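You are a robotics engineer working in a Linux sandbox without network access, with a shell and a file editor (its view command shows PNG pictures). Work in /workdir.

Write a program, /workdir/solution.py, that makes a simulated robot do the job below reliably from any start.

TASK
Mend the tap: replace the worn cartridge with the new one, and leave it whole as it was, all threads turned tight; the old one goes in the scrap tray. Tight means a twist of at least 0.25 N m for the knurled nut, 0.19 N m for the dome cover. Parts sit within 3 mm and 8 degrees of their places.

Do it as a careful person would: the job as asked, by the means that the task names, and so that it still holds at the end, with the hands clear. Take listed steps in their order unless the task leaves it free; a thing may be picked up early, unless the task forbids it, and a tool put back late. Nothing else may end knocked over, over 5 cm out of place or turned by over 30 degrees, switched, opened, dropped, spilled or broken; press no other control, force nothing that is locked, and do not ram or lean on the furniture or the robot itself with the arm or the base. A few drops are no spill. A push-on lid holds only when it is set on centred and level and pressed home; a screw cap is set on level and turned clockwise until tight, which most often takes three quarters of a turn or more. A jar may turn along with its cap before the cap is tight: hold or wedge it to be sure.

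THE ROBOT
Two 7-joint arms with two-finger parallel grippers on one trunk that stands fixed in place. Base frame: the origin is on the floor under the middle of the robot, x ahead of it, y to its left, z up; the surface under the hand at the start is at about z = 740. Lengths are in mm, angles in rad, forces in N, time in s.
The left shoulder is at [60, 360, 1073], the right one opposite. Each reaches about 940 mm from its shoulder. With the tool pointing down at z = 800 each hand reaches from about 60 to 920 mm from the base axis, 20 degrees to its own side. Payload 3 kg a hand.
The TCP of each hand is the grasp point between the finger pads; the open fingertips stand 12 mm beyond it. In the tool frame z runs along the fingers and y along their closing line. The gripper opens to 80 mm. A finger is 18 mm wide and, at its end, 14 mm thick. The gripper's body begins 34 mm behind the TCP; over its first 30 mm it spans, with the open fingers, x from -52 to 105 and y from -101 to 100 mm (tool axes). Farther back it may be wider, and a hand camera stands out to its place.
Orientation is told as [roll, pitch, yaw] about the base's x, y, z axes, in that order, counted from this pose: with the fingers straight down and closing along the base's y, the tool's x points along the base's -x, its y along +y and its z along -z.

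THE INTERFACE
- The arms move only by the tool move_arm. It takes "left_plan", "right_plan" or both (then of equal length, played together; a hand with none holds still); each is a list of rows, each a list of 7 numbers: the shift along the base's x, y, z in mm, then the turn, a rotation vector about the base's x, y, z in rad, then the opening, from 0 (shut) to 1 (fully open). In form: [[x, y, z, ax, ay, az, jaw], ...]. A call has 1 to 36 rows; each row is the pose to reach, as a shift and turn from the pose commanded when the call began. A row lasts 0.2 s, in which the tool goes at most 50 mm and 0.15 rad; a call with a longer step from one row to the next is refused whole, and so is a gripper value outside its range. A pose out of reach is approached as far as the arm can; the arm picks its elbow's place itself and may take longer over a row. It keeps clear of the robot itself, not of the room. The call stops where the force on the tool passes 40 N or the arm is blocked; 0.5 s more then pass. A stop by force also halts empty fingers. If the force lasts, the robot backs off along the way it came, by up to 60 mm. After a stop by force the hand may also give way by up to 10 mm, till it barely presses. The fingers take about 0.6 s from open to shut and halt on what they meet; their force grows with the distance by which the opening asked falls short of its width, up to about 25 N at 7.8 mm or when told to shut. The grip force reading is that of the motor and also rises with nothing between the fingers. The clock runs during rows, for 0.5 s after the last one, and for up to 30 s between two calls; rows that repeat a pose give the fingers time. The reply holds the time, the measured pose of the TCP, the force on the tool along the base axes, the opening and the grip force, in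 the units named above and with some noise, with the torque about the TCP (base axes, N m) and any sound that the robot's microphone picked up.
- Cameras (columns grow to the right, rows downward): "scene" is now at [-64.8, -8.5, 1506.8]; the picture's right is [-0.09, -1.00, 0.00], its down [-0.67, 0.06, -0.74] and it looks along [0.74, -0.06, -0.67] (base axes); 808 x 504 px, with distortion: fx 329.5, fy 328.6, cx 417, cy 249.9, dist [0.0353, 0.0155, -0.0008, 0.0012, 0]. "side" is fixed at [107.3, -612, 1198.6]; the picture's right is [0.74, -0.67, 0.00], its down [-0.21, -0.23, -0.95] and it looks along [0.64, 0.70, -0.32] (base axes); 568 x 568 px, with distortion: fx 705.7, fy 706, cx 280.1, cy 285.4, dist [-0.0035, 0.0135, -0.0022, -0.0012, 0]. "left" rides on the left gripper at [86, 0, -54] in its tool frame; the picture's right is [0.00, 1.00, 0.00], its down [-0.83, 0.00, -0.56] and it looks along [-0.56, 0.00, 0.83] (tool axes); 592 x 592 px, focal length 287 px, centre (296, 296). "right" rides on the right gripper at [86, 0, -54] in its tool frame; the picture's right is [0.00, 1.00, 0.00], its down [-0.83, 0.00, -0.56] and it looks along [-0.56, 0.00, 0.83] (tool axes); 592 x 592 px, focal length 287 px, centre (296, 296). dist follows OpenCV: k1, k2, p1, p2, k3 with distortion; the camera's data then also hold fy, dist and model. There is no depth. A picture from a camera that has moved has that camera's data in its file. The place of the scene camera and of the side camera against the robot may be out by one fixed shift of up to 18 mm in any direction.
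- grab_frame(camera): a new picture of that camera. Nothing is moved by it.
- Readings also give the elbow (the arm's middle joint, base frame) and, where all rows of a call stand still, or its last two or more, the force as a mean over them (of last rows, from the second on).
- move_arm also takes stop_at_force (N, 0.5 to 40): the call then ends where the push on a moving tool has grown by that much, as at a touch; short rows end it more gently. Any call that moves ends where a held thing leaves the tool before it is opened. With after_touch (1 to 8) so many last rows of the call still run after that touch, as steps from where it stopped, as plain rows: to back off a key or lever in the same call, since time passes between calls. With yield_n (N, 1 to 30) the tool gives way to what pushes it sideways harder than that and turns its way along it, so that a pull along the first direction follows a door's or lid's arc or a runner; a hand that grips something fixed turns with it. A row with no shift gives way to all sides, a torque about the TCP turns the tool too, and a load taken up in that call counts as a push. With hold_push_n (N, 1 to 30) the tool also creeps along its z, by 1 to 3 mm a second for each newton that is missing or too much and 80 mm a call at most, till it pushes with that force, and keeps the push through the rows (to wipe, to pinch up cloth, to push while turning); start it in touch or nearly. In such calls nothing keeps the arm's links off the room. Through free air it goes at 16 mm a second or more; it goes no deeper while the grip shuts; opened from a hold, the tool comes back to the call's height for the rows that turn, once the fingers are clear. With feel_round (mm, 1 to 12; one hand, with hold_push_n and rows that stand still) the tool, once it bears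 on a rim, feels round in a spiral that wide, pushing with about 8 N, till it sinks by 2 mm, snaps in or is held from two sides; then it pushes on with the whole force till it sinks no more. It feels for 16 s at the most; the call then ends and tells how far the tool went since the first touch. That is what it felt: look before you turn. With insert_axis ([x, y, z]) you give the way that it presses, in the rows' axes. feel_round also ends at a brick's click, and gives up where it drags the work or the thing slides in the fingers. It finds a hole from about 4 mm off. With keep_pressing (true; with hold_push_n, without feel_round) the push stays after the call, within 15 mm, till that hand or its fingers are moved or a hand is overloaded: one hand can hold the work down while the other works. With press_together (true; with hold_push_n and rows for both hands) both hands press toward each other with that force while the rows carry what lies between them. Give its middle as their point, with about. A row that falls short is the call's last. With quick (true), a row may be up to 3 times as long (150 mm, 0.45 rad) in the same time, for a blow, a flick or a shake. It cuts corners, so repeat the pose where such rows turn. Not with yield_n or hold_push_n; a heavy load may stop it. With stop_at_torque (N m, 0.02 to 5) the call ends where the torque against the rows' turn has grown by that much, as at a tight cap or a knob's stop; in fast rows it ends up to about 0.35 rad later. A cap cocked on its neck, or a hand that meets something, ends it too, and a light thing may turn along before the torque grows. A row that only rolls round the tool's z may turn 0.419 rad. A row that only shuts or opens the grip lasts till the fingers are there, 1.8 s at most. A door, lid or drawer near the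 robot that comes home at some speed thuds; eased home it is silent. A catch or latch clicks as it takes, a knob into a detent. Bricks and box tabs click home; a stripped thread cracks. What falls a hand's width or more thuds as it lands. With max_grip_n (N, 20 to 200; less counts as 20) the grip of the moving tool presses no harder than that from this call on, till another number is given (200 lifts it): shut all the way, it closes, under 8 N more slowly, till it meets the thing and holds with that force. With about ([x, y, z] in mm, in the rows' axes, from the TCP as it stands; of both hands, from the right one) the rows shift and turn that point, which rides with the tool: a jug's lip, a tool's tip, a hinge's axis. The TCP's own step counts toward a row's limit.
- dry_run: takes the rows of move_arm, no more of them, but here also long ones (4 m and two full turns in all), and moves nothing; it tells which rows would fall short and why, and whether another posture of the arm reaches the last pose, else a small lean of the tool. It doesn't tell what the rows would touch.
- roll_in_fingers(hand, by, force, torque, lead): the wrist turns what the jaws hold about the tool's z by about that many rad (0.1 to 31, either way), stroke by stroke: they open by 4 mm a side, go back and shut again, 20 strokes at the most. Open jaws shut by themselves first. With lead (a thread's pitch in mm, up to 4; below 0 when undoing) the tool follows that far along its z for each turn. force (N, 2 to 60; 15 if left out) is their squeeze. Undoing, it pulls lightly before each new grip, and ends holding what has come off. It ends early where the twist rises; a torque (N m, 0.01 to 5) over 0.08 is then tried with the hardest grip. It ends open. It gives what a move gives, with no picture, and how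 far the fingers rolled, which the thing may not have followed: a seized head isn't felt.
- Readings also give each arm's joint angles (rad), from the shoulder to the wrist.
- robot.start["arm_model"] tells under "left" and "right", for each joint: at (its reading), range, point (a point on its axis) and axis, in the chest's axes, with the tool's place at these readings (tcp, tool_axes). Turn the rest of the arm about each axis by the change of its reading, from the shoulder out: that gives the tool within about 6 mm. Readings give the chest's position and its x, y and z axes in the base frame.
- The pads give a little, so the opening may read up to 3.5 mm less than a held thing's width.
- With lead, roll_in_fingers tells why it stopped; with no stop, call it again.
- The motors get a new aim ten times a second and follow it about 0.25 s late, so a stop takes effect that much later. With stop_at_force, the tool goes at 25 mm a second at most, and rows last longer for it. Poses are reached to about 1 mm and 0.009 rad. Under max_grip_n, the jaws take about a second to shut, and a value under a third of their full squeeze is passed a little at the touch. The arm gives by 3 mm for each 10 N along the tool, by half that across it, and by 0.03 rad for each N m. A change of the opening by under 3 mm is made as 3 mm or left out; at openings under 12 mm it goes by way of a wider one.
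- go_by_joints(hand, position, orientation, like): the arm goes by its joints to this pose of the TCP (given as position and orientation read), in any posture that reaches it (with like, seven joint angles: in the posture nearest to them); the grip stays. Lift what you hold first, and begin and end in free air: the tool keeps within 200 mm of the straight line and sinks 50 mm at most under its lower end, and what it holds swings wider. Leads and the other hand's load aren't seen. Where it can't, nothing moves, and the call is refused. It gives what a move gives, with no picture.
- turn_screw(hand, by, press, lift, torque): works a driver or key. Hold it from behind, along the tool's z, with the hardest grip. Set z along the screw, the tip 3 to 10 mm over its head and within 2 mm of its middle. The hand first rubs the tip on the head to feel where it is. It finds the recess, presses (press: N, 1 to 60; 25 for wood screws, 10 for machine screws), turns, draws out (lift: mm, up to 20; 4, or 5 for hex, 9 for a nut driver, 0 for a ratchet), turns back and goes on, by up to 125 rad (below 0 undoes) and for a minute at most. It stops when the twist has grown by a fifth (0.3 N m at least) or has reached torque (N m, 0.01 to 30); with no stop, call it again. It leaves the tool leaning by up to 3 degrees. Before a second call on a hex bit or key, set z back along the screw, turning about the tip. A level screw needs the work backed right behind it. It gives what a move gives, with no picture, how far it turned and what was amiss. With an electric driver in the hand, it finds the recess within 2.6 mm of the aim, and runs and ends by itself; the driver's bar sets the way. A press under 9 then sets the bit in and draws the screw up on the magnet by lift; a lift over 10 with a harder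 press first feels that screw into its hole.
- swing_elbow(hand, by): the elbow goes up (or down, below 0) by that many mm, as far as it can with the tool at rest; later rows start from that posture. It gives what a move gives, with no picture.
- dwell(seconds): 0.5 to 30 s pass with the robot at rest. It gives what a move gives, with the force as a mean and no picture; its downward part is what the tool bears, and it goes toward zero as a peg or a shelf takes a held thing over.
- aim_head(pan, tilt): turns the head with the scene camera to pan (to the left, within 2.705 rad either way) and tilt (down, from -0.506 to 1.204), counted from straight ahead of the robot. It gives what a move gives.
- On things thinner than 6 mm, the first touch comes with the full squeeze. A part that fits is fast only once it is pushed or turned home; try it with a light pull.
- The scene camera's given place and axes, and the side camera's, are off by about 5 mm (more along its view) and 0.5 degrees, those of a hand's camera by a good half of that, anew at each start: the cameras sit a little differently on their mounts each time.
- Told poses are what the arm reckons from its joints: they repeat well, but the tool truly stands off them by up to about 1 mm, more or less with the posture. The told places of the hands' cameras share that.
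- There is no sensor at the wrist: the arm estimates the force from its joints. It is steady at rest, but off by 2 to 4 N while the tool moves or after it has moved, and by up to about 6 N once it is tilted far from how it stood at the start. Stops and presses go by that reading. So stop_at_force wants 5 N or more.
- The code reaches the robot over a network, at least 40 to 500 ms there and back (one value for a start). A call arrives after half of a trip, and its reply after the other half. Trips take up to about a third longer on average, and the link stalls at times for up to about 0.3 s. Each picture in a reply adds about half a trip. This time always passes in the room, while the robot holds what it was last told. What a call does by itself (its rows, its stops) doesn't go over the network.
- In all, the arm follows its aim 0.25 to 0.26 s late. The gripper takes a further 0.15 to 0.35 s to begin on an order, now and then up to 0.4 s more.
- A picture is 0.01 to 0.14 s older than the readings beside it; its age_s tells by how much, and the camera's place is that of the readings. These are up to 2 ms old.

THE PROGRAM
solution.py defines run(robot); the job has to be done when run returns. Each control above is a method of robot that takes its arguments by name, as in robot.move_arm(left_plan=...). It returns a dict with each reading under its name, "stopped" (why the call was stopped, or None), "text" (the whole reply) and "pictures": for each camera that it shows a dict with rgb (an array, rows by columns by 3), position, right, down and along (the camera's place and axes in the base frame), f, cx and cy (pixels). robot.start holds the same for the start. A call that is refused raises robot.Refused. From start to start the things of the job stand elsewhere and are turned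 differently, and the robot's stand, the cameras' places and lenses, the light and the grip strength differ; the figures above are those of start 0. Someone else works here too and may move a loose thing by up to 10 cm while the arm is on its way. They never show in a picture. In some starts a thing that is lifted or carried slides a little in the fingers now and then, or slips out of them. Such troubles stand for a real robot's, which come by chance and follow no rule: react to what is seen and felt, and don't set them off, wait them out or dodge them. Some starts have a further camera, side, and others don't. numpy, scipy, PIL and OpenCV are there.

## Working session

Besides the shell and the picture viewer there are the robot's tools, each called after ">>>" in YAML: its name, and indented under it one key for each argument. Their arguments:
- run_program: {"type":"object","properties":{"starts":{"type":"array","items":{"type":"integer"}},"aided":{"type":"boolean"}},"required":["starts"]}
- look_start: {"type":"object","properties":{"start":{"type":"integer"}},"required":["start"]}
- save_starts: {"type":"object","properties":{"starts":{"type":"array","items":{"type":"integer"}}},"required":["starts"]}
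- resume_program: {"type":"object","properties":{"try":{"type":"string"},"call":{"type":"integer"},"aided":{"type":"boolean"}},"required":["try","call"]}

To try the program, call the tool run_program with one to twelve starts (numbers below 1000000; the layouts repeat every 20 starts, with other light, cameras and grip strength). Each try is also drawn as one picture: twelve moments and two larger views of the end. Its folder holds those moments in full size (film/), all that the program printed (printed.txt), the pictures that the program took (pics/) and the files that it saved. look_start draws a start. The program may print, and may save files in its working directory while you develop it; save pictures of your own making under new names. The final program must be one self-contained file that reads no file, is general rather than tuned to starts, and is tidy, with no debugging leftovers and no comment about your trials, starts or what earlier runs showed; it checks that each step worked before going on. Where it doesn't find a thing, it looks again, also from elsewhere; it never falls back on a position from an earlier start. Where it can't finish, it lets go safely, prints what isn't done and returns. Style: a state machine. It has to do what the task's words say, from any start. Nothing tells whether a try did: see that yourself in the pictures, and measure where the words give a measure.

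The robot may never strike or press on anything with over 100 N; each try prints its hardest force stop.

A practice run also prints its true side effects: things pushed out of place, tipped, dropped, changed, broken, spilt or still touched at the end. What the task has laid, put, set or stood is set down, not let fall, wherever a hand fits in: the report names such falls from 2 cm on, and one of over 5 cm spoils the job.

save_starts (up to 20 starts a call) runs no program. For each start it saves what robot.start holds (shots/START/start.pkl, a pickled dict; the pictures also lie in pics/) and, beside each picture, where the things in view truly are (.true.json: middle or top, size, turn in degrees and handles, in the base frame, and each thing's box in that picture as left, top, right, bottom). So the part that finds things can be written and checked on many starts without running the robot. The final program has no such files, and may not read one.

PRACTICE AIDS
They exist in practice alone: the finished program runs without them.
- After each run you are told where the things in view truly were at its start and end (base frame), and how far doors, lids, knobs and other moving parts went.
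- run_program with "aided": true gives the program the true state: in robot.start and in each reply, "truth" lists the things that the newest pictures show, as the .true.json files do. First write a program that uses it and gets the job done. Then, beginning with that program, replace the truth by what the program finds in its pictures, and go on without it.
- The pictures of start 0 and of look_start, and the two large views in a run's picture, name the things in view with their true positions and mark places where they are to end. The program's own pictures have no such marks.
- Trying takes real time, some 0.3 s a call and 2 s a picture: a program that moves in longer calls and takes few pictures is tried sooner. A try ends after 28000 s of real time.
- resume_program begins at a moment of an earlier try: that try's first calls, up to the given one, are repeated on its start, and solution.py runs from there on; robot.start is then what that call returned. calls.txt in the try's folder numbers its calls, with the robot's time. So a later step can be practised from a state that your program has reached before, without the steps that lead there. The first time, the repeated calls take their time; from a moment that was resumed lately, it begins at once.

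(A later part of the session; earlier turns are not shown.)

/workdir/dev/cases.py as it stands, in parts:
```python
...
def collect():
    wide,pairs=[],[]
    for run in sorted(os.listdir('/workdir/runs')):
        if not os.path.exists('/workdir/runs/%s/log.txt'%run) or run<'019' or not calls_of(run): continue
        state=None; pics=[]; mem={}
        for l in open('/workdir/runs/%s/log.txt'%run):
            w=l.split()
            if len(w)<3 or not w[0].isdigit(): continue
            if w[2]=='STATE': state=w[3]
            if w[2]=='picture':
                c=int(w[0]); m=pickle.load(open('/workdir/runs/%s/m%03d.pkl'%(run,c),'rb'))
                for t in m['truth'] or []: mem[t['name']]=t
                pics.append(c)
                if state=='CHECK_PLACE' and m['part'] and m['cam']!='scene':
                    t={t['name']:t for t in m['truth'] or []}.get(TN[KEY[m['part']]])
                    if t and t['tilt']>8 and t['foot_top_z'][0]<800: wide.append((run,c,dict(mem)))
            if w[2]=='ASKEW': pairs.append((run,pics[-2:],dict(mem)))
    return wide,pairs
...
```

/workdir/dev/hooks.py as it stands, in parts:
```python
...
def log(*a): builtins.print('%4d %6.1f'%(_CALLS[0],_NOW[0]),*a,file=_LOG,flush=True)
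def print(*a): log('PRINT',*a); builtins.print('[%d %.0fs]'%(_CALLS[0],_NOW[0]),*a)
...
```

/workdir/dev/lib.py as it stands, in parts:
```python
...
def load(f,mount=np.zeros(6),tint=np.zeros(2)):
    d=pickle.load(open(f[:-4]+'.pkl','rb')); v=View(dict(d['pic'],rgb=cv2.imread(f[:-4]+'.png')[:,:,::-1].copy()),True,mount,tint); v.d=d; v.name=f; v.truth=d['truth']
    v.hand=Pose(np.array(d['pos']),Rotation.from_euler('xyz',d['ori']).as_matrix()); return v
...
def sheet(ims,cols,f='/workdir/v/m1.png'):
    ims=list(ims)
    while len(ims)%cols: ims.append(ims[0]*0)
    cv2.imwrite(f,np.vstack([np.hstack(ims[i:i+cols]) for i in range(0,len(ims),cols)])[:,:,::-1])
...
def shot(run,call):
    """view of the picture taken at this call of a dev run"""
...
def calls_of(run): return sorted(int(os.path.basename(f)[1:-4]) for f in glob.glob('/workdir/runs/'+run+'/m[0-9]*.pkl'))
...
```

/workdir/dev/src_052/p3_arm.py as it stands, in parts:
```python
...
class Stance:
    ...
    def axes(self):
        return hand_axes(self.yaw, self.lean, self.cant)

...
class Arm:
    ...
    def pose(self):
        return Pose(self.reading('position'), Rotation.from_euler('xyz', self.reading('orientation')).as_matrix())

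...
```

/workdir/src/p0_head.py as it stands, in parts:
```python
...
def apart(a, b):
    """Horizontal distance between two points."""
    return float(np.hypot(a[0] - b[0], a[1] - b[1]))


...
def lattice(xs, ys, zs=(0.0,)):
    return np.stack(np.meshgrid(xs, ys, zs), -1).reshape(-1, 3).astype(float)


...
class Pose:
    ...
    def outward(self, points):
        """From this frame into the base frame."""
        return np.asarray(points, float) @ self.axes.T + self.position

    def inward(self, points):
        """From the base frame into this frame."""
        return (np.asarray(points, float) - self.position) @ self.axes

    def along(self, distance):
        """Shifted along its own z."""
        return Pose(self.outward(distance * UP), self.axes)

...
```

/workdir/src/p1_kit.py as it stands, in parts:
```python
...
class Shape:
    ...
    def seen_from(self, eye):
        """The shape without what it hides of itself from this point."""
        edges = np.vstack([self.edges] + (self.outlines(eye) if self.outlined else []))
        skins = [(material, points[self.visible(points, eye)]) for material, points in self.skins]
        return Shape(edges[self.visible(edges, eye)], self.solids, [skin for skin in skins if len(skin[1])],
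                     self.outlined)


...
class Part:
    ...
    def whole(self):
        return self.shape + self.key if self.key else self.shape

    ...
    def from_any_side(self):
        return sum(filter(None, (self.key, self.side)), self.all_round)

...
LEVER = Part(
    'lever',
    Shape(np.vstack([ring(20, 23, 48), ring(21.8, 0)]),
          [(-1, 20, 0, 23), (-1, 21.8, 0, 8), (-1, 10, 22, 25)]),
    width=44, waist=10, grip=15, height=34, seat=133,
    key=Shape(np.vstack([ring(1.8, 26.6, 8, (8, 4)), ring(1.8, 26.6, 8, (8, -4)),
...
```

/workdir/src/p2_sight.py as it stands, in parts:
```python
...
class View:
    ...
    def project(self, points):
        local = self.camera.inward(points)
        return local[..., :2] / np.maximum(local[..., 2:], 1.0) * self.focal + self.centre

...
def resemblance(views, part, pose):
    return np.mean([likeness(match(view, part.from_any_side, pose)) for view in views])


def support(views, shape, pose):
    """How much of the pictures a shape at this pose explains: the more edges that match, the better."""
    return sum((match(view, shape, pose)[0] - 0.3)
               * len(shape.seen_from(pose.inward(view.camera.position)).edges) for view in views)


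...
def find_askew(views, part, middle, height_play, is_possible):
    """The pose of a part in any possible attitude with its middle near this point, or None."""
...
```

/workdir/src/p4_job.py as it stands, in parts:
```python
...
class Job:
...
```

```bash
cd /workdir && cat dev/hooks.py; ls runs | tail -40; ls runs/054_start110 | head -20; grep -v '^ *[0-9]* *\(move\|dry\)' runs/054_start110/log.txt | head -120 | cut -c1-220
```

```text
# ===================== dev hooks (not part of the final program) =====================
import pickle, time, traceback, builtins
_LOG=open('log.txt','w'); _J=[None]; _CALLS=[0]; _T={}; _NOW=[0]; _NP=[0]
def log(*a): builtins.print('%4d %6.1f'%(_CALLS[0],_NOW[0]),*a,file=_LOG,flush=True)
def print(*a): log('PRINT',*a); builtins.print('[%d %.0fs]'%(_CALLS[0],_NOW[0]),*a)
np.set_printoptions(precision=1,suppress=True,linewidth=200)
_TN={'lever':'mixer lever','tap':'old mixer tap','tray':'scrap tray'}
def _tp(name):
    t=_T.get(_TN.get(name,name))
    if not t: return None
    c=np.array(t['centre'],float); a=np.radians(t['yaw']-90)
    c=c-heading(a)*{'lever':39.3,'new cartridge':1.5,'worn cartridge':1.5,'tap':64}.get(name,0); c[2]=t['foot_top_z'][0]; return c,a,t['tilt'],t['_t']
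def _err(name,p):
    t=_tp(name)
    if p is None: return 'None (truth %s)'%(t and (t[0],t[2]),)
    s='%s yaw %.1f tilt %.1f'%(p.position,np.degrees(p.yaw),np.degrees(p.tilt))
    return s if t is None else s+' ERR %s %.1f truetilt %s%s'%(p.position-t[0],np.degrees(wrapped(p.yaw-t[1])),t[2],' stale' if t[3]<_NOW[0]-.01 else '')
class _Spy:
    def __init__(s,r): s.r=r; s.start=r.start; s.Refused=r.Refused
    def __getattr__(s,n):
        f=getattr(s.r,n)
        def g(**k):
            _CALLS[0]+=1; r=f(**k); _NOW[0]=r.get('time_s',_NOW[0])
            if n=='grab_frame':
                for t in r.get('truth') or []:
                    o=_T.get(t['name']); j=_J[0]
                    if o and 'centre' in t and np.linalg.norm(np.subtract(o['centre'],t['centre']))>6 and not (j.part and t['name'].endswith(j.part.name)) and 'shorts' not in t['name']: log('TRUTH MOVED',t['name'],o['centre'],o.get('yaw'),'->',t['centre'],t.get('yaw'),t.get('tilt'))
                    _T[t['name']]=dict(t,_t=_NOW[0])
                j=_J[0]; cam=k['camera']; a=[a for a in j.arms if a.side==cam]
                pickle.dump({'truth':r.get('truth'),'cam':cam,'mount':a[0].mount if a else None,'tint':a[0].board_tint if a else None,'hand':(a[0].pose.position,a[0].pose.axes) if a else None,'part':j.part and j.part.name,'stack':[p.name for p in j.stack],'held':j.held and (j.held.position,j.held.axes),'tap':j.tap and (j.tap.position,j.tap.axes)},open('m%03d.pkl'%_CALLS[0],'wb'))
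                log('   picture',cam)
            elif n=='dry_run':
                if 'every row is in reach' not in r['text']: log('   dry',r['text'][:230].replace('\n',' '))
            else:
                h=k.get('hand') or ('left' if 'left_plan' in k else 'right'); rows=k.get(h+'_plan')
                extra=[l[:110] for l in r['text'].split('\n') if not l.startswith(('left_','right_','time_s','chest','head pan','stops so','left joints','right joints'))]
                log('  ',n[:4],h[0],len(rows or []),np.array(rows[-1][:3]) if rows else '','%.2f'%rows[-1][5] if rows else '',{a:b for a,b in k.items() if 'plan' not in a} or '','->',r[h+'_position'],r[h+'_orientation'],'F',r[h+'_force'],'Mz',r[h+'_moment'][2],'op',r[h+'_opening'],r[h+'_grasp_force'],extra or '',*(['J',np.array(r[h+'_joint angles'])] if JOINTS else []))
            return r
        return g
def _wrap(cls,name,after=None,before=None):
    f=getattr(cls,name)
    def g(s,*a,**k):
        if before: before(s,*a)
        r=f(s,*a,**k)
        if after: after(s,r,*a)
        return r
    setattr(cls,name,g)
def _snap(s,n):
    log('STATE',n,s.part and s.part.name,s.arm.side)
    d={k:v for k,v in vars(s).items() if k not in('robot','arms','arm','bad_stances')}
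    def enc(v):
        if isinstance(v,Part): return ('P',v.name)
        if isinstance(v,Stance): return ('V',None)
        if isinstance(v,Pose): return ('O',v.position,v.axes)
        if isinstance(v,(list,set)): return ('L' if isinstance(v,list) else 'S',[enc(x) for x in v])
        if isinstance(v,dict): return ('D',[(enc(a),enc(b)) for a,b in v.items()])
        return ('V',v)
    pickle.dump({'state':n,'job':enc(d),'arm':s.arms.index(s.arm),'arms':[enc({k:v for k,v in vars(a).items() if k not in('robot','reply')}) for a in s.arms],'replies':[{k:v for k,v in a.reply.items() if k!='pictures'} for a in s.arms]},open('s%03d.pkl'%_CALLS[0],'wb'))
for _s in State:
    if _s is not State.END: _wrap(Job,_s.name.lower(),before=lambda s,n=_s.name:_snap(s,n))
_wrap(Job,'look_at_tap',lambda s,r,*a:log('TAP',_err('tap',s.tap),np.round(match(r,tap_shape(s.stack),s.tap),2).tolist()))
_wrap(Job,'fit_camera',lambda s,r,*a:log('CAL',s.arm.side,s.arm.mount[:3],s.arm.mount[3:]*1000,'board %.1f'%s.board,_err('tap',s.tap),[round(match(v,tap_shape(s.stack),s.tap)[0],2) for v in a[0]]))
_wrap(Job,'locate',lambda s,r,p:log('LOCATE',p.name,_err(p.name,r)))
_wrap(Job,'locate_tray',lambda s,r:log('TRAY',_err('tray',s.tray)))
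_wrap(Job,'free_spot',lambda s,r,*a:log('SPOT',r))
_wrap(Job,'look_at_held',lambda s,r:log('HELD',s.part.name,r,s.held.outward(s.part.grip*UP),'tilt %.1f'%np.degrees(s.held.tilt),'|',_err(s.part.name,s.arm.pose.times(s.held))))
_wrap(Job,'best_stance',lambda s,r,*a:log('STANCE',r and (r.point,round(r.yaw,2),round(r.lean,2),round(r.cant,2))))
_fa=find_askew
def find_askew(views,part,*a):
    p=_fa(views,replace(part,likeness=-9),*a)
    if p is None: log('ASKEW colour',part.name); return None
    q,c=np.mean([match(v,part.from_any_side,p) for v in views],axis=0)
    log('ASKEW %.2f %.2f'%(q,c),part.name,'tilt %.0f'%np.degrees(p.tilt),'mid',p.along(part.height/2).position,'| truth',*[v for k,v in _T.get(_TN.get(part.name,part.name),{}).items() if k in('centre','tilt')]); return p if q+.4*c>part.likeness else None
_fr=find_resting; _fs=find_seated
def find_resting(view,part,*a):
    r=_fr(view,part,*a); log('LEADS',[(round(w),*m[:2].round().astype(int).tolist()) for w,m in r[:4]],'| truth',_T.get(_TN.get(part.name,part.name),{}).get('centre')); return r
def find_seated(views,part,*a):
    r=_fs(views,part,*a); log('SEATED',part.name,_err(part.name,r)); return r
_wrap(Arm,'untwist',lambda s,r:log('UNTWIST',s.side,s.reading('joint angles')),lambda s:log('TWISTED',s.side,s.reading('joint angles')))
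_wrap(Job,'released_twist',lambda s,r:log('TWIST %.2f'%r))
_wrap(Job,'sink',lambda s,r,h:log('SINK',r,'foot',s.foot-at_height(s.tap.position,h)))
_st=stem_turn
def stem_turn(view,seat):
    r=_st(view,seat); log('STEM %.1f true %s'%(np.degrees(r),(_T['new cartridge']['yaw']-_T['old mixer tap']['yaw']) if 'new cartridge' in _T else None)); return r
_wrap(Job,'bears_pull',lambda s,r,p:log('PULL',p,r,repr(s.arm.sounds)))
def run(robot):
    t0=time.process_time(); spy=_Spy(robot); first=State.FIND_TAP
    if RESUME:
        spy.start=dict(robot.start,**{k:v for k,v in RESUME['replies'][RESUME['arm']].items() if k not in robot.start}); spy.start.setdefault('arm_model',RESUME['model'])
    if 'arm_model' not in spy.start: spy.start=dict(spy.start,arm_model=MODEL)
    job=_J[0]=Job(spy)
    if RESUME:
        def dec(v):
            t=v[0]
            if t=='P': return {p.name:p for p in (LEVER,DOME,NUT,WORN,NEW)}[v[1]]
            if t=='O': return Pose(v[1],v[2])
            if t in 'LS': return (list if t=='L' else set)(dec(x) for x in v[1])
            if t=='D': return {dec(a):dec(b) for a,b in v[1]}
            return v[1]
        job.measured=True; vars(job).update(dec(RESUME['job'])); job.arm=job.arms[RESUME['arm']]; first=State[RESUME['state']]; _CALLS[0]=RESUME['call']
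        for a,d,r in zip(job.arms,RESUME['arms'],RESUME['replies']): vars(a).update(dec(d)); a.reply=r; vars(a).pop('spin',0)
    try:
        if EXPERIMENT: first=EXPERIMENT(job,first)
        if first: job.run(first)
    except Exception: print(traceback.format_exc()[-900:])
    log('END cpu %.0f'%(time.process_time()-t0))
RESUME=None; EXPERIMENT=None; JOINTS=False
048_start88
049_start0
049_start1
049_start11
049_start13
049_start16
049_start18
049_start19
049_start2
049_start5
049_start6
049_start8
049_start9
050_start5
051_start100
051_start101
051_start102
051_start103
051_start92
051_start93
051_start94
051_start95
051_start96
051_start97
051_start98
051_start99
052_start104
052_start105
052_start106
052_start107
052_start108
052_start109
052_start110
052_start111
052_start112
052_start113
052_start114
052_start115
053_start107
054_start110
calls.txt
film
film.png
log.txt
m003.pkl
m006.pkl
m009.pkl
m012.pkl
m015.pkl
m018.pkl
m021.pkl
m024.pkl
m027.pkl
m030.pkl
m033.pkl
m036.pkl
m039.pkl
m042.pkl
m045.pkl
m048.pkl
   0    0.0 STATE CHOOSE lever left
   0    0.0 STATE CHECK_PLACE lever left
   2  124.4    move l 1 [ 0.3 -0.1 -0.2] -0.00  -> [632.1, 227.9, 952.4] [0.0, -0.002, -2.081] F [1.4, 1.7, 2.6] Mz -0.16 op 13.6 0.0 
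   3  124.4    picture left
   5  129.8    move l 19 [29.6 19.8  0. ] 2.20  -> [661.7, 247.6, 951.7] [0.0, 0.002, 0.122] F [0.3, -2.0, 3.0] Mz -0.18 op 13.6 0.1 
   6  129.8    picture left
   6  129.8 ASKEW 0.30 1.00 lever tilt 50 mid [629.5 243.3 899.7] | truth [727.0, 156.0, 769.0] 89
   8  143.5    move l 19 [-46.  -29.6   0. ] -2.22  -> [614.8, 217.8, 951.9] [0.0, 0.001, -2.11] F [0.8, 0.3, 3.4] Mz -0.07 op 13.6 0.1 
   9  143.5    picture left
  11  148.8    move l 19 [30.1 19.2  0. ] 2.20  -> [645.3, 237.3, 952.5] [-0.002, 0.002, 0.096] F [-0.7, 0.2, 2.5] Mz -0.02 op 13.6 0.1 
  12  148.8    picture left
  12  148.8 ASKEW 0.35 1.00 lever tilt 56 mid [634.1 223.8 829.9] | truth [727.0, 156.0, 769.0] 89
  14  156.5    move l 2 [-32.5  -1.9  40. ] -0.00  -> [612.9, 235.7, 991.6] [-0.002, 0.0, 0.092] F [0.1, -0.7, 2.6] Mz -0.12 op 13.6 0.1 
  15  156.5    picture left
  15  156.5 LEADS [(22, 575, 321), (21, 729, 113), (19, 608, 311), (18, 528, 72)] | truth [727.0, 156.0, 769.0]
  17  169.1    move l 18 [-45.1  67.  -40. ] -2.05  -> [568.2, 301.9, 952.0] [0.002, 0.002, -1.96] F [1.3, 0.4, 3.9] Mz -0.12 op 13.6 0.1 
  18  169.1    picture left
  20  174.4    move l 19 [26.8 23.5  0. ] 2.20  -> [594.5, 325.4, 952.2] [0.0, 0.002, 0.248] F [-1.8, -0.8, 2.9] Mz -0.04 op 13.6 0.0 
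  21  174.4    picture left
  21  174.4 ASKEW 0.35 1.00 lever tilt 80 mid [573.5 334.4 801.2] | truth [727.0, 156.0, 769.0] 89
  23  183.0    move l 8 [ 155.1 -209.     0. ] -0.09  -> [749.7, 117.0, 952.3] [0.004, 0.002, 0.163] F [-0.7, 0.6, 1.9] Mz -0.16 op 13.6 0.0 
  24  183.0    picture left
  26  184.7    move l 1 [-0.4  2.   0. ] 0.10  -> [749.2, 117.8, 952.3] [-0.002, 0.0, 0.258] F [1.2, 0.0, 2.2] Mz -0.11 op 13.6 0.0 
  27  184.7    picture left
  29  186.8    move l 3 [  0.1 -90.    0. ] 0.00  -> [749.3, 29.7, 952.4] [0.002, 0.0, 0.257] F [0.3, 0.6, 1.7] Mz -0.15 op 13.6 0.0 
  30  186.8    picture left
  30  186.8 ASKEW 0.52 1.00 lever tilt 102 mid [726.7 118.1 765. ] | truth [727.0, 156.0, 769.0] 89
  32  195.4    move l 7 [-177.8  106.5   40. ] -0.00  -> [571.0, 135.0, 991.5] [-0.004, -0.002, 0.257] F [2.5, 0.0, 1.3] Mz -0.17 op 13.6 0.0 
  33  195.4    picture left
  33  195.4 LEADS [(19, 564, 294), (19, 736, 72), (18, 737, 116), (18, 431, 264)] | truth [727.0, 156.0, 769.0]
  35  207.6    move l 21 [ 25.2 159.8 -40. ] -2.47  -> [596.5, 295.0, 951.7] [-0.004, 0.0, -2.216] F [0.0, -0.5, 3.5] Mz -0.24 op 13.6 0.1 
  36  207.6    picture left
  38  213.1    move l 19 [31.9 15.9  0. ] 2.20  -> [628.6, 310.8, 951.6] [0.0, 0.002, -0.012] F [-0.3, -1.1, 3.4] Mz -0.1 op 13.6 0.1 
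  39  213.1    picture left
  39  213.1 ASKEW 0.28 1.00 lever tilt 39 mid [597.8 318.8 817.9] | truth [727.0, 156.0, 769.0] 89
  41  223.9    move l 21 [-115. -252.    0.] -2.43  -> [513.1, 58.5, 952.1] [0.0, 0.002, -2.445] F [1.6, -0.6, 3.6] Mz -0.21 op 13.6 0.0 
  42  223.9    picture left
  44  229.2    move l 19 [34.7  8.2  0. ] 2.20  -> [547.8, 67.2, 952.4] [-0.004, 0.0, -0.241] F [-0.3, -0.6, 2.0] Mz -0.19 op 13.6 0.0 
  45  229.2    picture left
  45  229.2 ASKEW colour lever
  47  239.8    move l 9 [ 23.1 288.   40. ] 0.00  -> [571.4, 355.4, 991.8] [-0.007, 0.0, -0.246] F [1.0, 0.0, 2.5] Mz -0.26 op 13.6 0.2 
  48  239.8    picture left
  48  239.8 LEADS [(30, 572, 333), (23, 559, 192), (23, 606, 325), (16, 500, 231)] | truth [727.0, 156.0, 769.0]
  50  251.3    move l 21 [ 58.2  -3.7 -40. ] -2.49  -> [629.7, 351.5, 952.3] [-0.004, -0.002, -2.733] F [-1.2, 0.6, 4.3] Mz -0.17 op 13.6 0.0 
  51  251.3    picture left
  53  256.5    move l 19 [35.6 -2.   0. ] 2.20  -> [665.2, 349.5, 951.9] [-0.002, -0.002, -0.531] F [1.8, -0.3, 2.9] Mz -0.27 op 13.6 0.1 
  54  256.5    picture left
  54  256.5 ASKEW 0.43 1.00 lever tilt 71 mid [661.9 356.1 771. ] | truth [727.0, 156.0, 769.0] 89
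  56  265.1    move l 10 [-103.   -75.6    0. ] -1.13  -> [562.9, 273.5, 952.2] [-0.002, 0.0, -1.669] F [2.5, -1.0, 2.3] Mz -0.19 op 13.6 0.1 
  57  265.1    picture left
  59  270.4    move l 19 [19.  30.2  0. ] 2.20  -> [581.5, 304.3, 951.7] [0.004, 0.002, 0.538] F [-1.2, -2.3, 3.7] Mz -0.02 op 13.6 0.1 
  60  270.4    picture left
  60  270.4 ASKEW 0.26 1.00 lever tilt 70 mid [570.6 302.5 835.7] | truth [727.0, 156.0, 769.0] 89
  62  278.9    move l 7 [  80.4 -208.9   40. ] 0.00  -> [661.9, 94.9, 991.5] [0.006, 0.0, 0.536] F [0.2, 0.6, 2.3] Mz -0.09 op 13.6 0.1 
  63  278.9    picture left
  63  278.9 LEADS [(24, 653, -3), (23, 540, 252), (20, 743, 120), (17, 653, -43)] | truth [727.0, 156.0, 769.0]
  65  289.8    move l 25 [ -35.1 -114.3  -40. ] -2.99  -> [627.0, -19.4, 952.3] [-0.002, 0.0, -2.454] F [0.8, 0.8, 2.4] Mz -0.01 op 13.6 0.1 
  66  289.8    picture left
  68  295.0    move l 19 [34.8  7.9  0. ] 2.20  -> [661.3, -11.1, 952.3] [0.002, 0.003, -0.246] F [-0.9, -1.2, 2.7] Mz -0.19 op 13.6 0.1 
  69  295.0    picture left
  69  295.0 ASKEW 0.26 1.00 lever tilt 13 mid [634.   -1.6 772.3] | truth [727.0, 156.0, 769.0] 89
  71  302.2    move l 5 [-67.5 131.3   0. ] 0.22  -> [593.3, 120.5, 951.4] [-0.002, -0.004, -0.035] F [1.6, -1.3, 1.9] Mz -0.04 op 13.6 0.1 
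  72  302.2    picture left
  74  305.9    move l 11 [-14.1  19.7   0. ] 1.30  -> [580.0, 139.6, 952.1] [0.003, 0.0, 1.272] F [0.8, -0.2, 3.2] Mz -0.23 op 13.6 0.1 
  75  305.9    picture left
  75  305.9 ASKEW 0.26 1.00 lever tilt 165 mid [566.6 122.8 777. ] | truth [727.0, 156.0, 769.0] 89
  77  313.8    move l 8 [ 81.8 255.4  40. ] 0.00  -> [662.0, 395.4, 991.8] [0.005, 0.004, 1.267] F [-0.2, -2.0, 2.8] Mz -0.05 op 13.6 0.1 
  78  313.8    picture left
  78  313.8 LEADS [(17, 572, 365), (12, 668, 356), (12, 712, 346), (11, 618, 320)] | truth [727.0, 156.0, 769.0]
  80  323.3    move l 17 [ -73.  -187.6  -40. ] -2.03  -> [588.3, 207.1, 951.6] [0.002, 0.002, -0.771] F [1.7, 0.7, 3.5] Mz -0.1 op 13.6 0.1 
  81  323.3    picture left
  83  328.6    move l 19 [-11.9  33.6   0. ] 2.20  -> [576.5, 240.9, 952.0] [-0.002, -0.004, 1.438] F [0.2, -0.9, 0.7] Mz -0.08 op 13.6 0.0 
  84  328.6    picture left
  84  328.6 ASKEW 0.36 1.00 lever tilt 100 mid [589.4 226.  803.4] | truth [727.0, 156.0, 769.0] 89
  86  340.0    move l 25 [  -4.  -195.9    0. ] -2.98  -> [572.2, 45.3, 952.1] [0.0, 0.0, -1.546] F [1.5, -0.3, 1.6] Mz -0.1 op 13.6 0.1 
  87  342.3    move l 8 [ -1.3 -62.7   0. ] -0.95  -> [570.8, -17.5, 951.5] [0.0, 0.0, -2.5] F [0.5, 0.9, 4.0] Mz -0.24 op 13.6 0.0 
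  88  342.3    picture left
  90  347.6    move l 19 [35.1  6.3  0. ] 2.20  -> [606.3, -11.5, 952.0] [0.0, 0.003, -0.293] F [-0.1, 0.6, 2.3] Mz -0.18 op 13.6 0.0 
  91  347.6    picture left
  91  347.6 ASKEW 0.47 1.00 lever tilt 104 mid [588.1  -2.4 782.4] | truth [727.0, 156.0, 769.0] 89
  93  354.9    move l 6 [-154.7  106.2   40. ] 0.00  -> [452.0, 95.3, 991.8] [0.0, 0.0, -0.297] F [-0.6, -0.1, 1.3] Mz -0.09 op 13.6 0.1 
  94  354.9    picture left
  94  354.9 LEADS [(20, 518, 122), (19, 626, 3), (18, 581, -7), (16, 599, -44)] | truth [727.0, 156.0, 769.0]
  96  363.0    move l 8 [215.4  69.3 -40. ] 0.86  -> [667.2, 163.9, 952.8] [0.002, 0.0, 0.565] F [-1.2, -0.2, 3.9] Mz -0.07 op 13.6 0.0 
  97  363.0    picture left
  99  365.6    move l 6 [-10.9   8.4   0. ] 0.70  -> [656.4, 172.7, 952.4] [-0.004, -0.002, 1.264] F [1.0, 0.1, 2.4] Mz -0.29 op 13.6 0.0 
 100  365.6    picture left
 102  367.7    move l 3 [  0.1 -90.    0. ] 0.00  -> [655.9, 82.5, 951.5] [-0.002, -0.003, 1.261] F [1.0, 1.1, 0.5] Mz -0.12 op 13.6 0.0 
 103  367.7    picture left
 103  367.7 ASKEW 0.28 1.00 lever tilt 105 mid [661.6 164.7 795.4] | truth [727.0, 156.0, 769.0] 89
 105  376.6    move l 13 [-107.1   33.3    0. ] -1.53  -> [549.8, 115.9, 952.1] [0.0, -0.003, -0.265] F [1.0, 0.1, 2.8] Mz -0.3 op 13.6 0.1 
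 106  376.6    picture left
 108  380.9    move l 14 [-14.7  24.7   0. ] 1.60  -> [534.7, 140.5, 951.9] [-0.003, -0.004, 1.337] F [0.6, -0.5, 0.6] Mz -0.13 op 13.6 0.0 
 109  380.9    picture left
 109  380.9 ASKEW 0.37 1.00 lever tilt 80 mid [528.2 121.1 788.8] | truth [727.0, 156.0, 769.0] 89
 111  388.7    move l 8 [-83.  254.4  40. ] -0.00  -> [451.5, 394.9, 992.2] [-0.003, -0.002, 1.333] F [0.7, -1.5, 2.7] Mz -0.25 op 13.6 0.0 
 112  388.7    picture left
 112  388.7 LEADS [(18, 570, 329), (17, 567, 366), (16, 614, 329), (13, 599, 366)] | truth [727.0, 156.0, 769.0]
 114  400.4    move l 25 [120.2 -64.8 -32.3] -2.98  -> [571.8, 330.0, 959.6] [0.0, -0.002, -1.648] F [1.2, 1.7, 1.8] Mz -0.28 op 13.6 0.1 
 115  402.5    move l 6 [ 28.8 -15.6  -7.7] -0.72  -> [600.3, 314.6, 952.3] [0.0, 0.003, -2.363] F [1.0, 0.4, 4.1] Mz -0.24 op 13.6 0.0 
 116  402.5    picture left
 118  407.7    move l 19 [33.9 10.9  0. ] 2.20  -> [634.1, 325.9, 952.1] [-0.003, 0.0, -0.16] F [0.0, 0.4, 1.7] Mz 0.05 op 13.6 0.1 
 119  407.7    picture left
 119  407.7 ASKEW 0.30 1.00 lever tilt 114 mid [606.6 324.7 795.3] | truth [727.0, 156.0, 769.0] 89
 121  417.5    move l 17 [-72.4  22.6   0. ] -1.99  -> [562.1, 348.4, 952.4] [0.0, 0.0, -2.154] F [2.2, 0.2, 2.8] Mz -0.21 op 13.6 0.1 
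 122  417.5    picture left
 124  422.8    move l 19 [30.9 17.7  0. ] 2.20  -> [592.7, 365.8, 952.0] [-0.002, 0.002, 0.051] F [1.7, -0.4, 2.7] Mz -0.24 op 13.6 0.0 
 125  422.8    picture left
 125  422.8 ASKEW 0.30 1.00 lever tilt 95 mid [589.3 366.6 790.5] | truth [727.0, 156.0, 769.0] 89
 127  431.5    move l 13 [ -21.1 -450.7   40. ] -0.00  -> [571.8, -84.9, 991.5] [0.001, 0.0, 0.047] F [1.5, 1.9, 3.5] Mz -0.11 op 13.6 0.0 
 128  431.5    picture left
 128  431.5 LEADS [(31, 628, -172), (28, 659, -169), (23, 594, -168), (22, 643, -136)] | truth [727.0, 156.0, 769.0]
 130  443.2    move l 22 [ -3.   27.8 -40. ] -2.59  -> [568.8, -56.7, 952.0] [-0.002, 0.004, -2.546] F [1.7, -1.7, 3.4] Mz -0.24 op 13.6 0.1 
 131  443.2    picture left
 133  448.5    move l 19 [35.4  4.5  0. ] 2.20  -> [603.9, -52.8, 952.1] [0.002, -0.003, -0.344] F [-2.7, -1.2, 2.0] Mz -0.17 op 13.6 0.0 
 134  448.5    picture left
 134  448.5 ASKEW 0.26 1.00 lever tilt 152 mid [592.8 -50.1 758.6] | truth [727.0, 156.0, 769.0] 89
 136  459.2    move l 18 [-18.9  75.5   0. ] -2.08  -> [585.3, 22.9, 951.9] [0.006, 0.002, -2.433] F [0.2, 0.6, 4.3] Mz -0.04 op 13.6 0.1 
 137  459.2    picture left
 139  464.5    move l 19 [34.6  8.6  0. ] 2.20  -> [619.9, 31.2, 951.9] [-0.005, 0.0, -0.227] F [-0.6, -1.1, 2.3] Mz -0.11 op 13.6 0.1 
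```

```bash
cd /workdir && cat > /tmp/b.py <<'E'
exec(open('/workdir/dev/lib.py').read())
run='054_start110'; cs=calls_of(run); T=Pose(*pickle.load(open('/tmp/lever110.pkl','rb')))
ims=[]
for n in (24,30,338,818,838,15):
    v=shot(run,n)
    c=v.project(T.outward([35,0,15.]))
    im=cv2.resize(v.rgb,None,fx=2.2,fy=2.2,interpolation=cv2.INTER_CUBIC); c=(c*2.2).astype(int); h=230
    ims.append(cv2.copyMakeBorder(im,h,h,h,h,0)[c[1]:c[1]+2*h,c[0]:c[0]+2*h].copy())
sheet(ims,3)
E
python /tmp/b.py
```

```text
(no output)
```

View /workdir/v/m1.png

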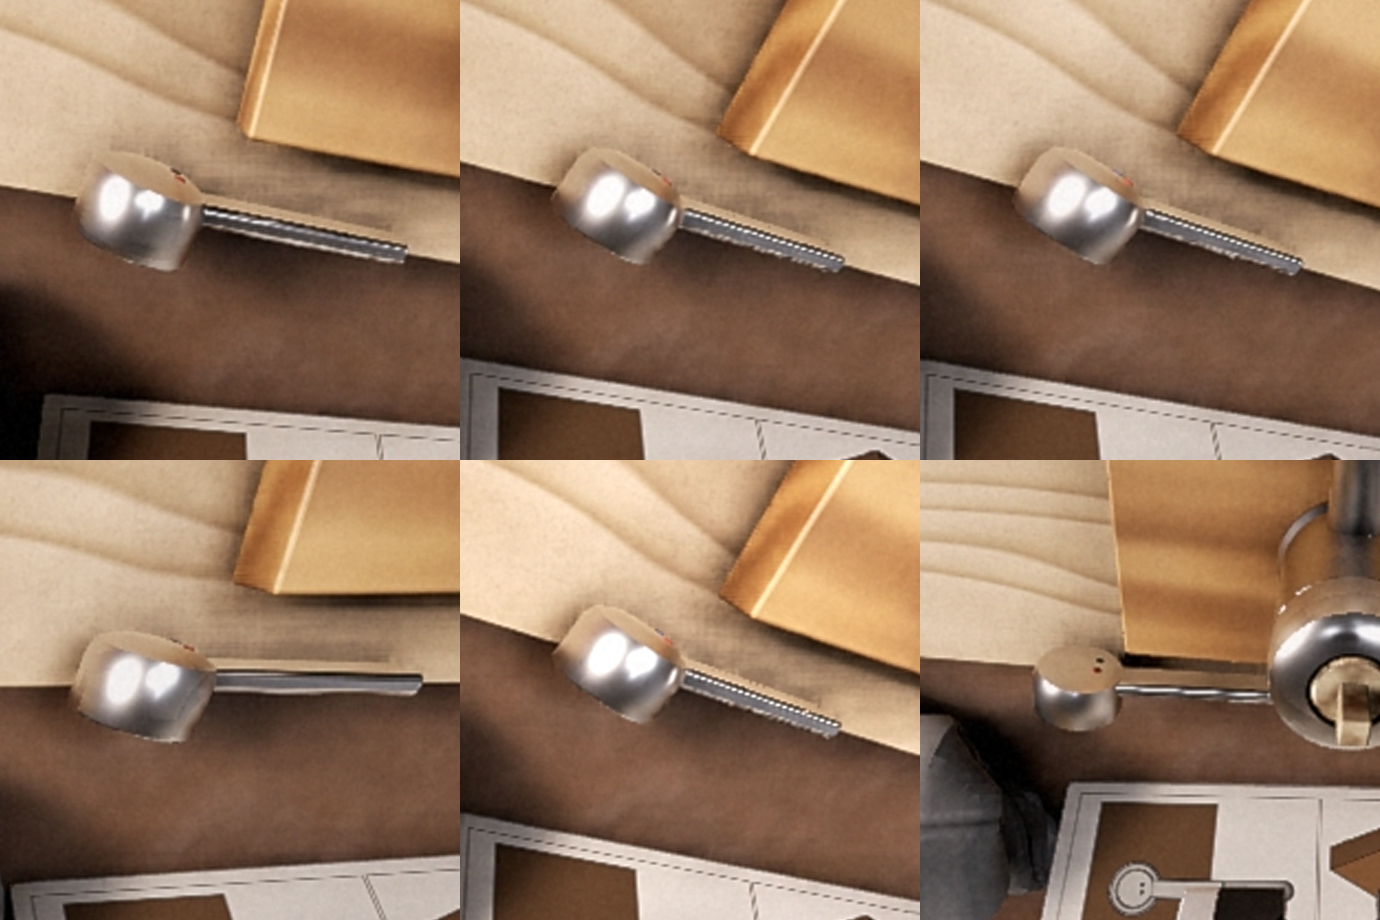

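```bash
cd /workdir && cat > /tmp/b.py <<'E'
exec(open('/workdir/dev/lib.py').read())
cv2.setNumThreads(1); K=int(sys.argv[1])
run='054_start110'; cs=calls_of(run); T=Pose(*pickle.load(open('/tmp/lever110.pkl','rb')))
lasts=[int(l.split()[0]) for l in open('/workdir/runs/%s/log.txt'%run) if 'ASKEW 0' in l and 'mid [7' in l and apart(np.array(l.split('mid [')[1].split(']')[0].split(),float),(727,120))<20]
out={}
for last in lasts[K::2]:
    k=cs.index(last); vs=[shot(run,n) for n in cs[k-2:k+1]]
    ids=[cs[k-2],cs[k]] if apart(vs[0].camera.position,vs[1].camera.position)<60 else cs[k-1:k+1]
    vs=[vs[0],vs[2]] if apart(vs[0].camera.position,vs[1].camera.position)<60 else vs[1:]
    j=Job.__new__(Job); j.tap=vs[0].tap; j.board=j.tap.position[2]; j.tray=None; j.loose={}
    C=[]
    p=find_askew(vs,replace(LEVER,likeness=-9),np.array([730,114+(last>860)*11,771.]),18,lambda p:C.append(p) or True)
    print(last,ids)
    def sunk(pose):
        points = pose.outward(LEVER.whole.cloud)
        ground = np.min([j.ground(points + play)[:, 2] for play in lattice((-5, 5), (-5, 5))], axis=0)
        return (ground - points[:, 2]).max()
    R=sorted([(support(vs,LEVER.from_any_side,p),i,p) for i,p in enumerate(C)],key=lambda e:-e[0])
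    for s,i,p in R[:4]: print('   %2d/%d sup %.0f sunk %.1f res %.2f'%(i,len(C),s,sunk(p),resemblance(vs,LEVER,p)),p.along(12).position,'tilt %.0f'%np.degrees(p.tilt),p.axes[:,0],flush=True)
    out[last]=(ids,[(p.position,p.axes) for p in C])
pickle.dump(out,open('/tmp/c110_%d.pkl'%K,'wb'))
E
(OMP_NUM_THREADS=1 python /tmp/b.py 0 > /tmp/o0 & OMP_NUM_THREADS=1 python /tmp/b.py 1 > /tmp/o1; wait); cat /tmp/o0 /tmp/o1
```

```text
30 [24, 30]
    7/16 sup 78 sunk 3.1 res 0.95 [725.22 116.29 773.05] tilt 89 [ 0.21  0.96 -0.17]
   14/16 sup 73 sunk 1.6 res 0.94 [725.18 116.58 772.3 ] tilt 88 [ 0.21  0.97 -0.15]
    6/16 sup 60 sunk 6.1 res 0.89 [730.69 116.67 767.94] tilt 102 [0.03 0.78 0.62]
    4/16 sup 38 sunk 12.1 res 0.82 [728.18 115.6  774.57] tilt 84 [-0.14 -0.89 -0.43]
338 [332, 338]
    6/16 sup 66 sunk 13.7 res 0.91 [725.82 115.63 770.19] tilt 89 [ 0.23  0.94 -0.25]
   14/16 sup 48 sunk 4.1 res 0.85 [729.08 117.06 770.98] tilt 84 [-0.16 -0.98 -0.14]
    7/16 sup 42 sunk 32.1 res 0.84 [728.53 113.14 774.46] tilt 101 [ 0.28  0.77 -0.58]
    4/16 sup 36 sunk 54.9 res 0.81 [728.01 115.42 772.96] tilt 86 [-0.04 -0.48 -0.87]
660 [654, 660]
   14/16 sup 86 sunk 0.4 res 0.98 [725.07 116.37 772.85] tilt 88 [ 0.21  0.97 -0.14]
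    6/16 sup 62 sunk 9.3 res 0.89 [731.89 116.94 764.75] tilt 102 [0.17 0.95 0.25]
    7/16 sup 60 sunk 23.2 res 0.89 [729.43 113.25 773.53] tilt 103 [ 0.27  0.84 -0.47]
    4/16 sup 60 sunk 49.4 res 0.90 [727.83 113.75 774.6 ] tilt 84 [-0.04 -0.54 -0.84]
838 [832, 838]
    6/16 sup 76 sunk 4.8 res 0.94 [729.1  114.96 770.01] tilt 100 [ 0.3   0.92 -0.24]
    7/16 sup 67 sunk 9.1 res 0.91 [731.11 117.02 764.85] tilt 101 [0.21 0.97 0.15]
    4/16 sup 66 sunk 0.3 res 0.91 [724.21 115.72 773.3 ] tilt 87 [ 0.22  0.96 -0.15]
    5/16 sup 62 sunk 12.5 res 0.89 [732.63 116.69 763.43] tilt 79 [-0.15 -0.94 -0.32]
878 [872, 878]
   14/16 sup 85 sunk 11.1 res 0.95 [733.01 129.4  764.06] tilt 84 [-0.18 -0.97 -0.14]
    6/16 sup 77 sunk 4.8 res 0.95 [734.55 129.18 765.35] tilt 104 [0.1  0.95 0.31]
    7/16 sup 63 sunk 16.6 res 0.92 [731.72 124.7  774.83] tilt 103 [ 0.21  0.89 -0.41]
    5/16 sup 56 sunk 26.3 res 0.88 [733.52 128.87 766.6 ] tilt 81 [ 0.18  0.84 -0.51]
903 [896, 903]
    6/16 sup 70 sunk 38.6 res 0.95 [734.47 127.81 767.01] tilt 104 [ 0.25  0.79 -0.56]
   14/16 sup 62 sunk 3.7 res 0.90 [728.15 127.91 771.9 ] tilt 90 [ 0.16  0.97 -0.16]
    7/16 sup 54 sunk 22.9 res 0.90 [731.58 123.97 775.08] tilt 104 [ 0.25  0.84 -0.48]
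    4/16 sup 49 sunk 24.7 res 0.86 [731.13 126.38 776.03] tilt 81 [ 0.21  0.77 -0.6 ]
928 [922, 928]
   14/16 sup 75 sunk 1.0 res 0.94 [727.41 127.45 772.75] tilt 88 [ 0.17  0.97 -0.15]
    6/16 sup 66 sunk 45.3 res 0.93 [734.16 128.24 766.71] tilt 104 [ 0.27  0.73 -0.63]
    5/16 sup 63 sunk 46.3 res 0.90 [731.64 126.02 770.97] tilt 83 [-0.03 -0.64 -0.77]
    4/16 sup 61 sunk 45.3 res 0.89 [731.17 126.68 773.41] tilt 84 [-0.03 -0.62 -0.78]
181 [175, 181]
    7/16 sup 69 sunk 8.4 res 0.92 [725.41 115.69 773.32] tilt 90 [ 0.22  0.95 -0.22]
    6/16 sup 48 sunk 7.2 res 0.85 [731.24 116.31 766.85] tilt 102 [0.17 0.95 0.24]
   14/16 sup 47 sunk 3.8 res 0.84 [729.18 116.52 771.41] tilt 83 [-0.17 -0.98 -0.14]
    4/16 sup 39 sunk 41.5 res 0.83 [728.37 115.42 773.6 ] tilt 84 [-0.07 -0.67 -0.74]
516 [510, 516]
   14/16 sup 70 sunk 3.0 res 0.93 [725.45 116.49 772.46] tilt 89 [ 0.21  0.96 -0.16]
    5/16 sup 55 sunk -0.9 res 0.88 [725.33 116.5  772.96] tilt 89 [0.2  0.98 0.07]
    6/16 sup 47 sunk -0.8 res 0.85 [725.25 116.56 772.84] tilt 88 [0.2  0.98 0.08]
    4/16 sup 38 sunk 10.2 res 0.82 [729.81 117.78 764.2 ] tilt 88 [-0.28 -0.95  0.1 ]
818 [812, 818]
    6/16 sup 71 sunk 8.1 res 0.91 [732.57 116.8  764.7 ] tilt 107 [0.11 0.94 0.33]
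    4/16 sup 67 sunk 39.4 res 0.91 [729.69 116.93 770.46] tilt 82 [-0.04 -0.72 -0.69]
   14/16 sup 59 sunk 5.0 res 0.88 [729.72 116.87 770.44] tilt 82 [-0.17 -0.98 -0.13]
    7/16 sup 48 sunk 15.8 res 0.86 [728.39 115.19 770.14] tilt 98 [ 0.24  0.9  -0.37]
851 [844, 851]
   14/16 sup 82 sunk 1.1 res 0.97 [725.11 116.19 773.15] tilt 89 [ 0.21  0.97 -0.15]
    6/16 sup 60 sunk 7.6 res 0.89 [731.57 116.54 766.51] tilt 102 [0.19 0.97 0.17]
    5/16 sup 42 sunk 11.9 res 0.83 [730.2  117.66 762.98] tilt 85 [-0.26 -0.96  0.09]
   13/16 sup 27 sunk 3.0 res 0.79 [724.57 115.14 771.  ] tilt 90 [-0.16  0.98 -0.14]
890 [884, 890]
    6/16 sup 86 sunk 29.2 res 0.99 [734.27 128.21 766.97] tilt 105 [ 0.22  0.86 -0.45]
    7/16 sup 73 sunk 26.2 res 0.95 [732.09 124.62 774.45] tilt 106 [ 0.24  0.83 -0.5 ]
   14/16 sup 61 sunk 2.2 res 0.90 [728.11 127.88 772.45] tilt 90 [ 0.16  0.98 -0.15]
    5/16 sup 53 sunk 41.7 res 0.87 [730.87 126.66 775.52] tilt 83 [-0.03 -0.64 -0.77]
916 [909, 916]
    6/16 sup 74 sunk 2.7 res 0.94 [735.14 128.49 765.37] tilt 105 [0.13 0.98 0.14]
    7/16 sup 63 sunk 2.9 res 0.93 [732.33 124.76 773.75] tilt 105 [ 0.16  0.97 -0.21]
    5/16 sup 52 sunk 50.1 res 0.86 [735.32 130.59 756.36] tilt 85 [-0.12 -0.76 -0.64]
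    4/16 sup 47 sunk 64.3 res 0.90 [733.54 128.23 769.26] tilt 79 [ 0.19  0.05 -0.98]
940 [934, 940]
    6/16 sup 80 sunk 40.3 res 0.98 [733.75 127.81 767.66] tilt 104 [ 0.25  0.77 -0.58]
    7/16 sup 80 sunk 5.6 res 0.96 [734.04 128.28 765.67] tilt 103 [0.14 0.98 0.16]
    4/16 sup 68 sunk 42.9 res 0.91 [730.95 126.8  774.5 ] tilt 83 [-0.03 -0.64 -0.77]
   13/16 sup 41 sunk 0.5 res 0.83 [731.07 127.02 774.92] tilt 82 [ 0.16  0.98 -0.13]
```

```bash
cd /workdir && cat > /tmp/b2.py <<'E'
exec(open('/workdir/dev/lib.py').read())
run='054_start110'; cs=calls_of(run); T=Pose(*pickle.load(open('/tmp/lever110.pkl','rb')))
ims=[]
for n in (24,30,812,818):
    v=shot(run,n); sc=5; h=330
    c=v.project(T.outward([25,0,15.]))
    im=cv2.resize(v.rgb,None,fx=sc,fy=sc,interpolation=cv2.INTER_CUBIC); c=(c*sc).astype(int)
    E=LEVER.from_any_side.seen_from(T.inward(v.camera.position)).edges
    for u in v.project(T.outward(E[:,:3])): cv2.circle(im,tuple(((u+.5)*sc-.5).round().astype(int)),2,(0,255,0),-1)
    ims.append(cv2.copyMakeBorder(im,h,h,h,h,0)[c[1]+80:c[1]+2*h-80,c[0]:c[0]+2*h].copy())
sheet(ims,2)
E
python /tmp/b2.py
```

```text
(no output)
```

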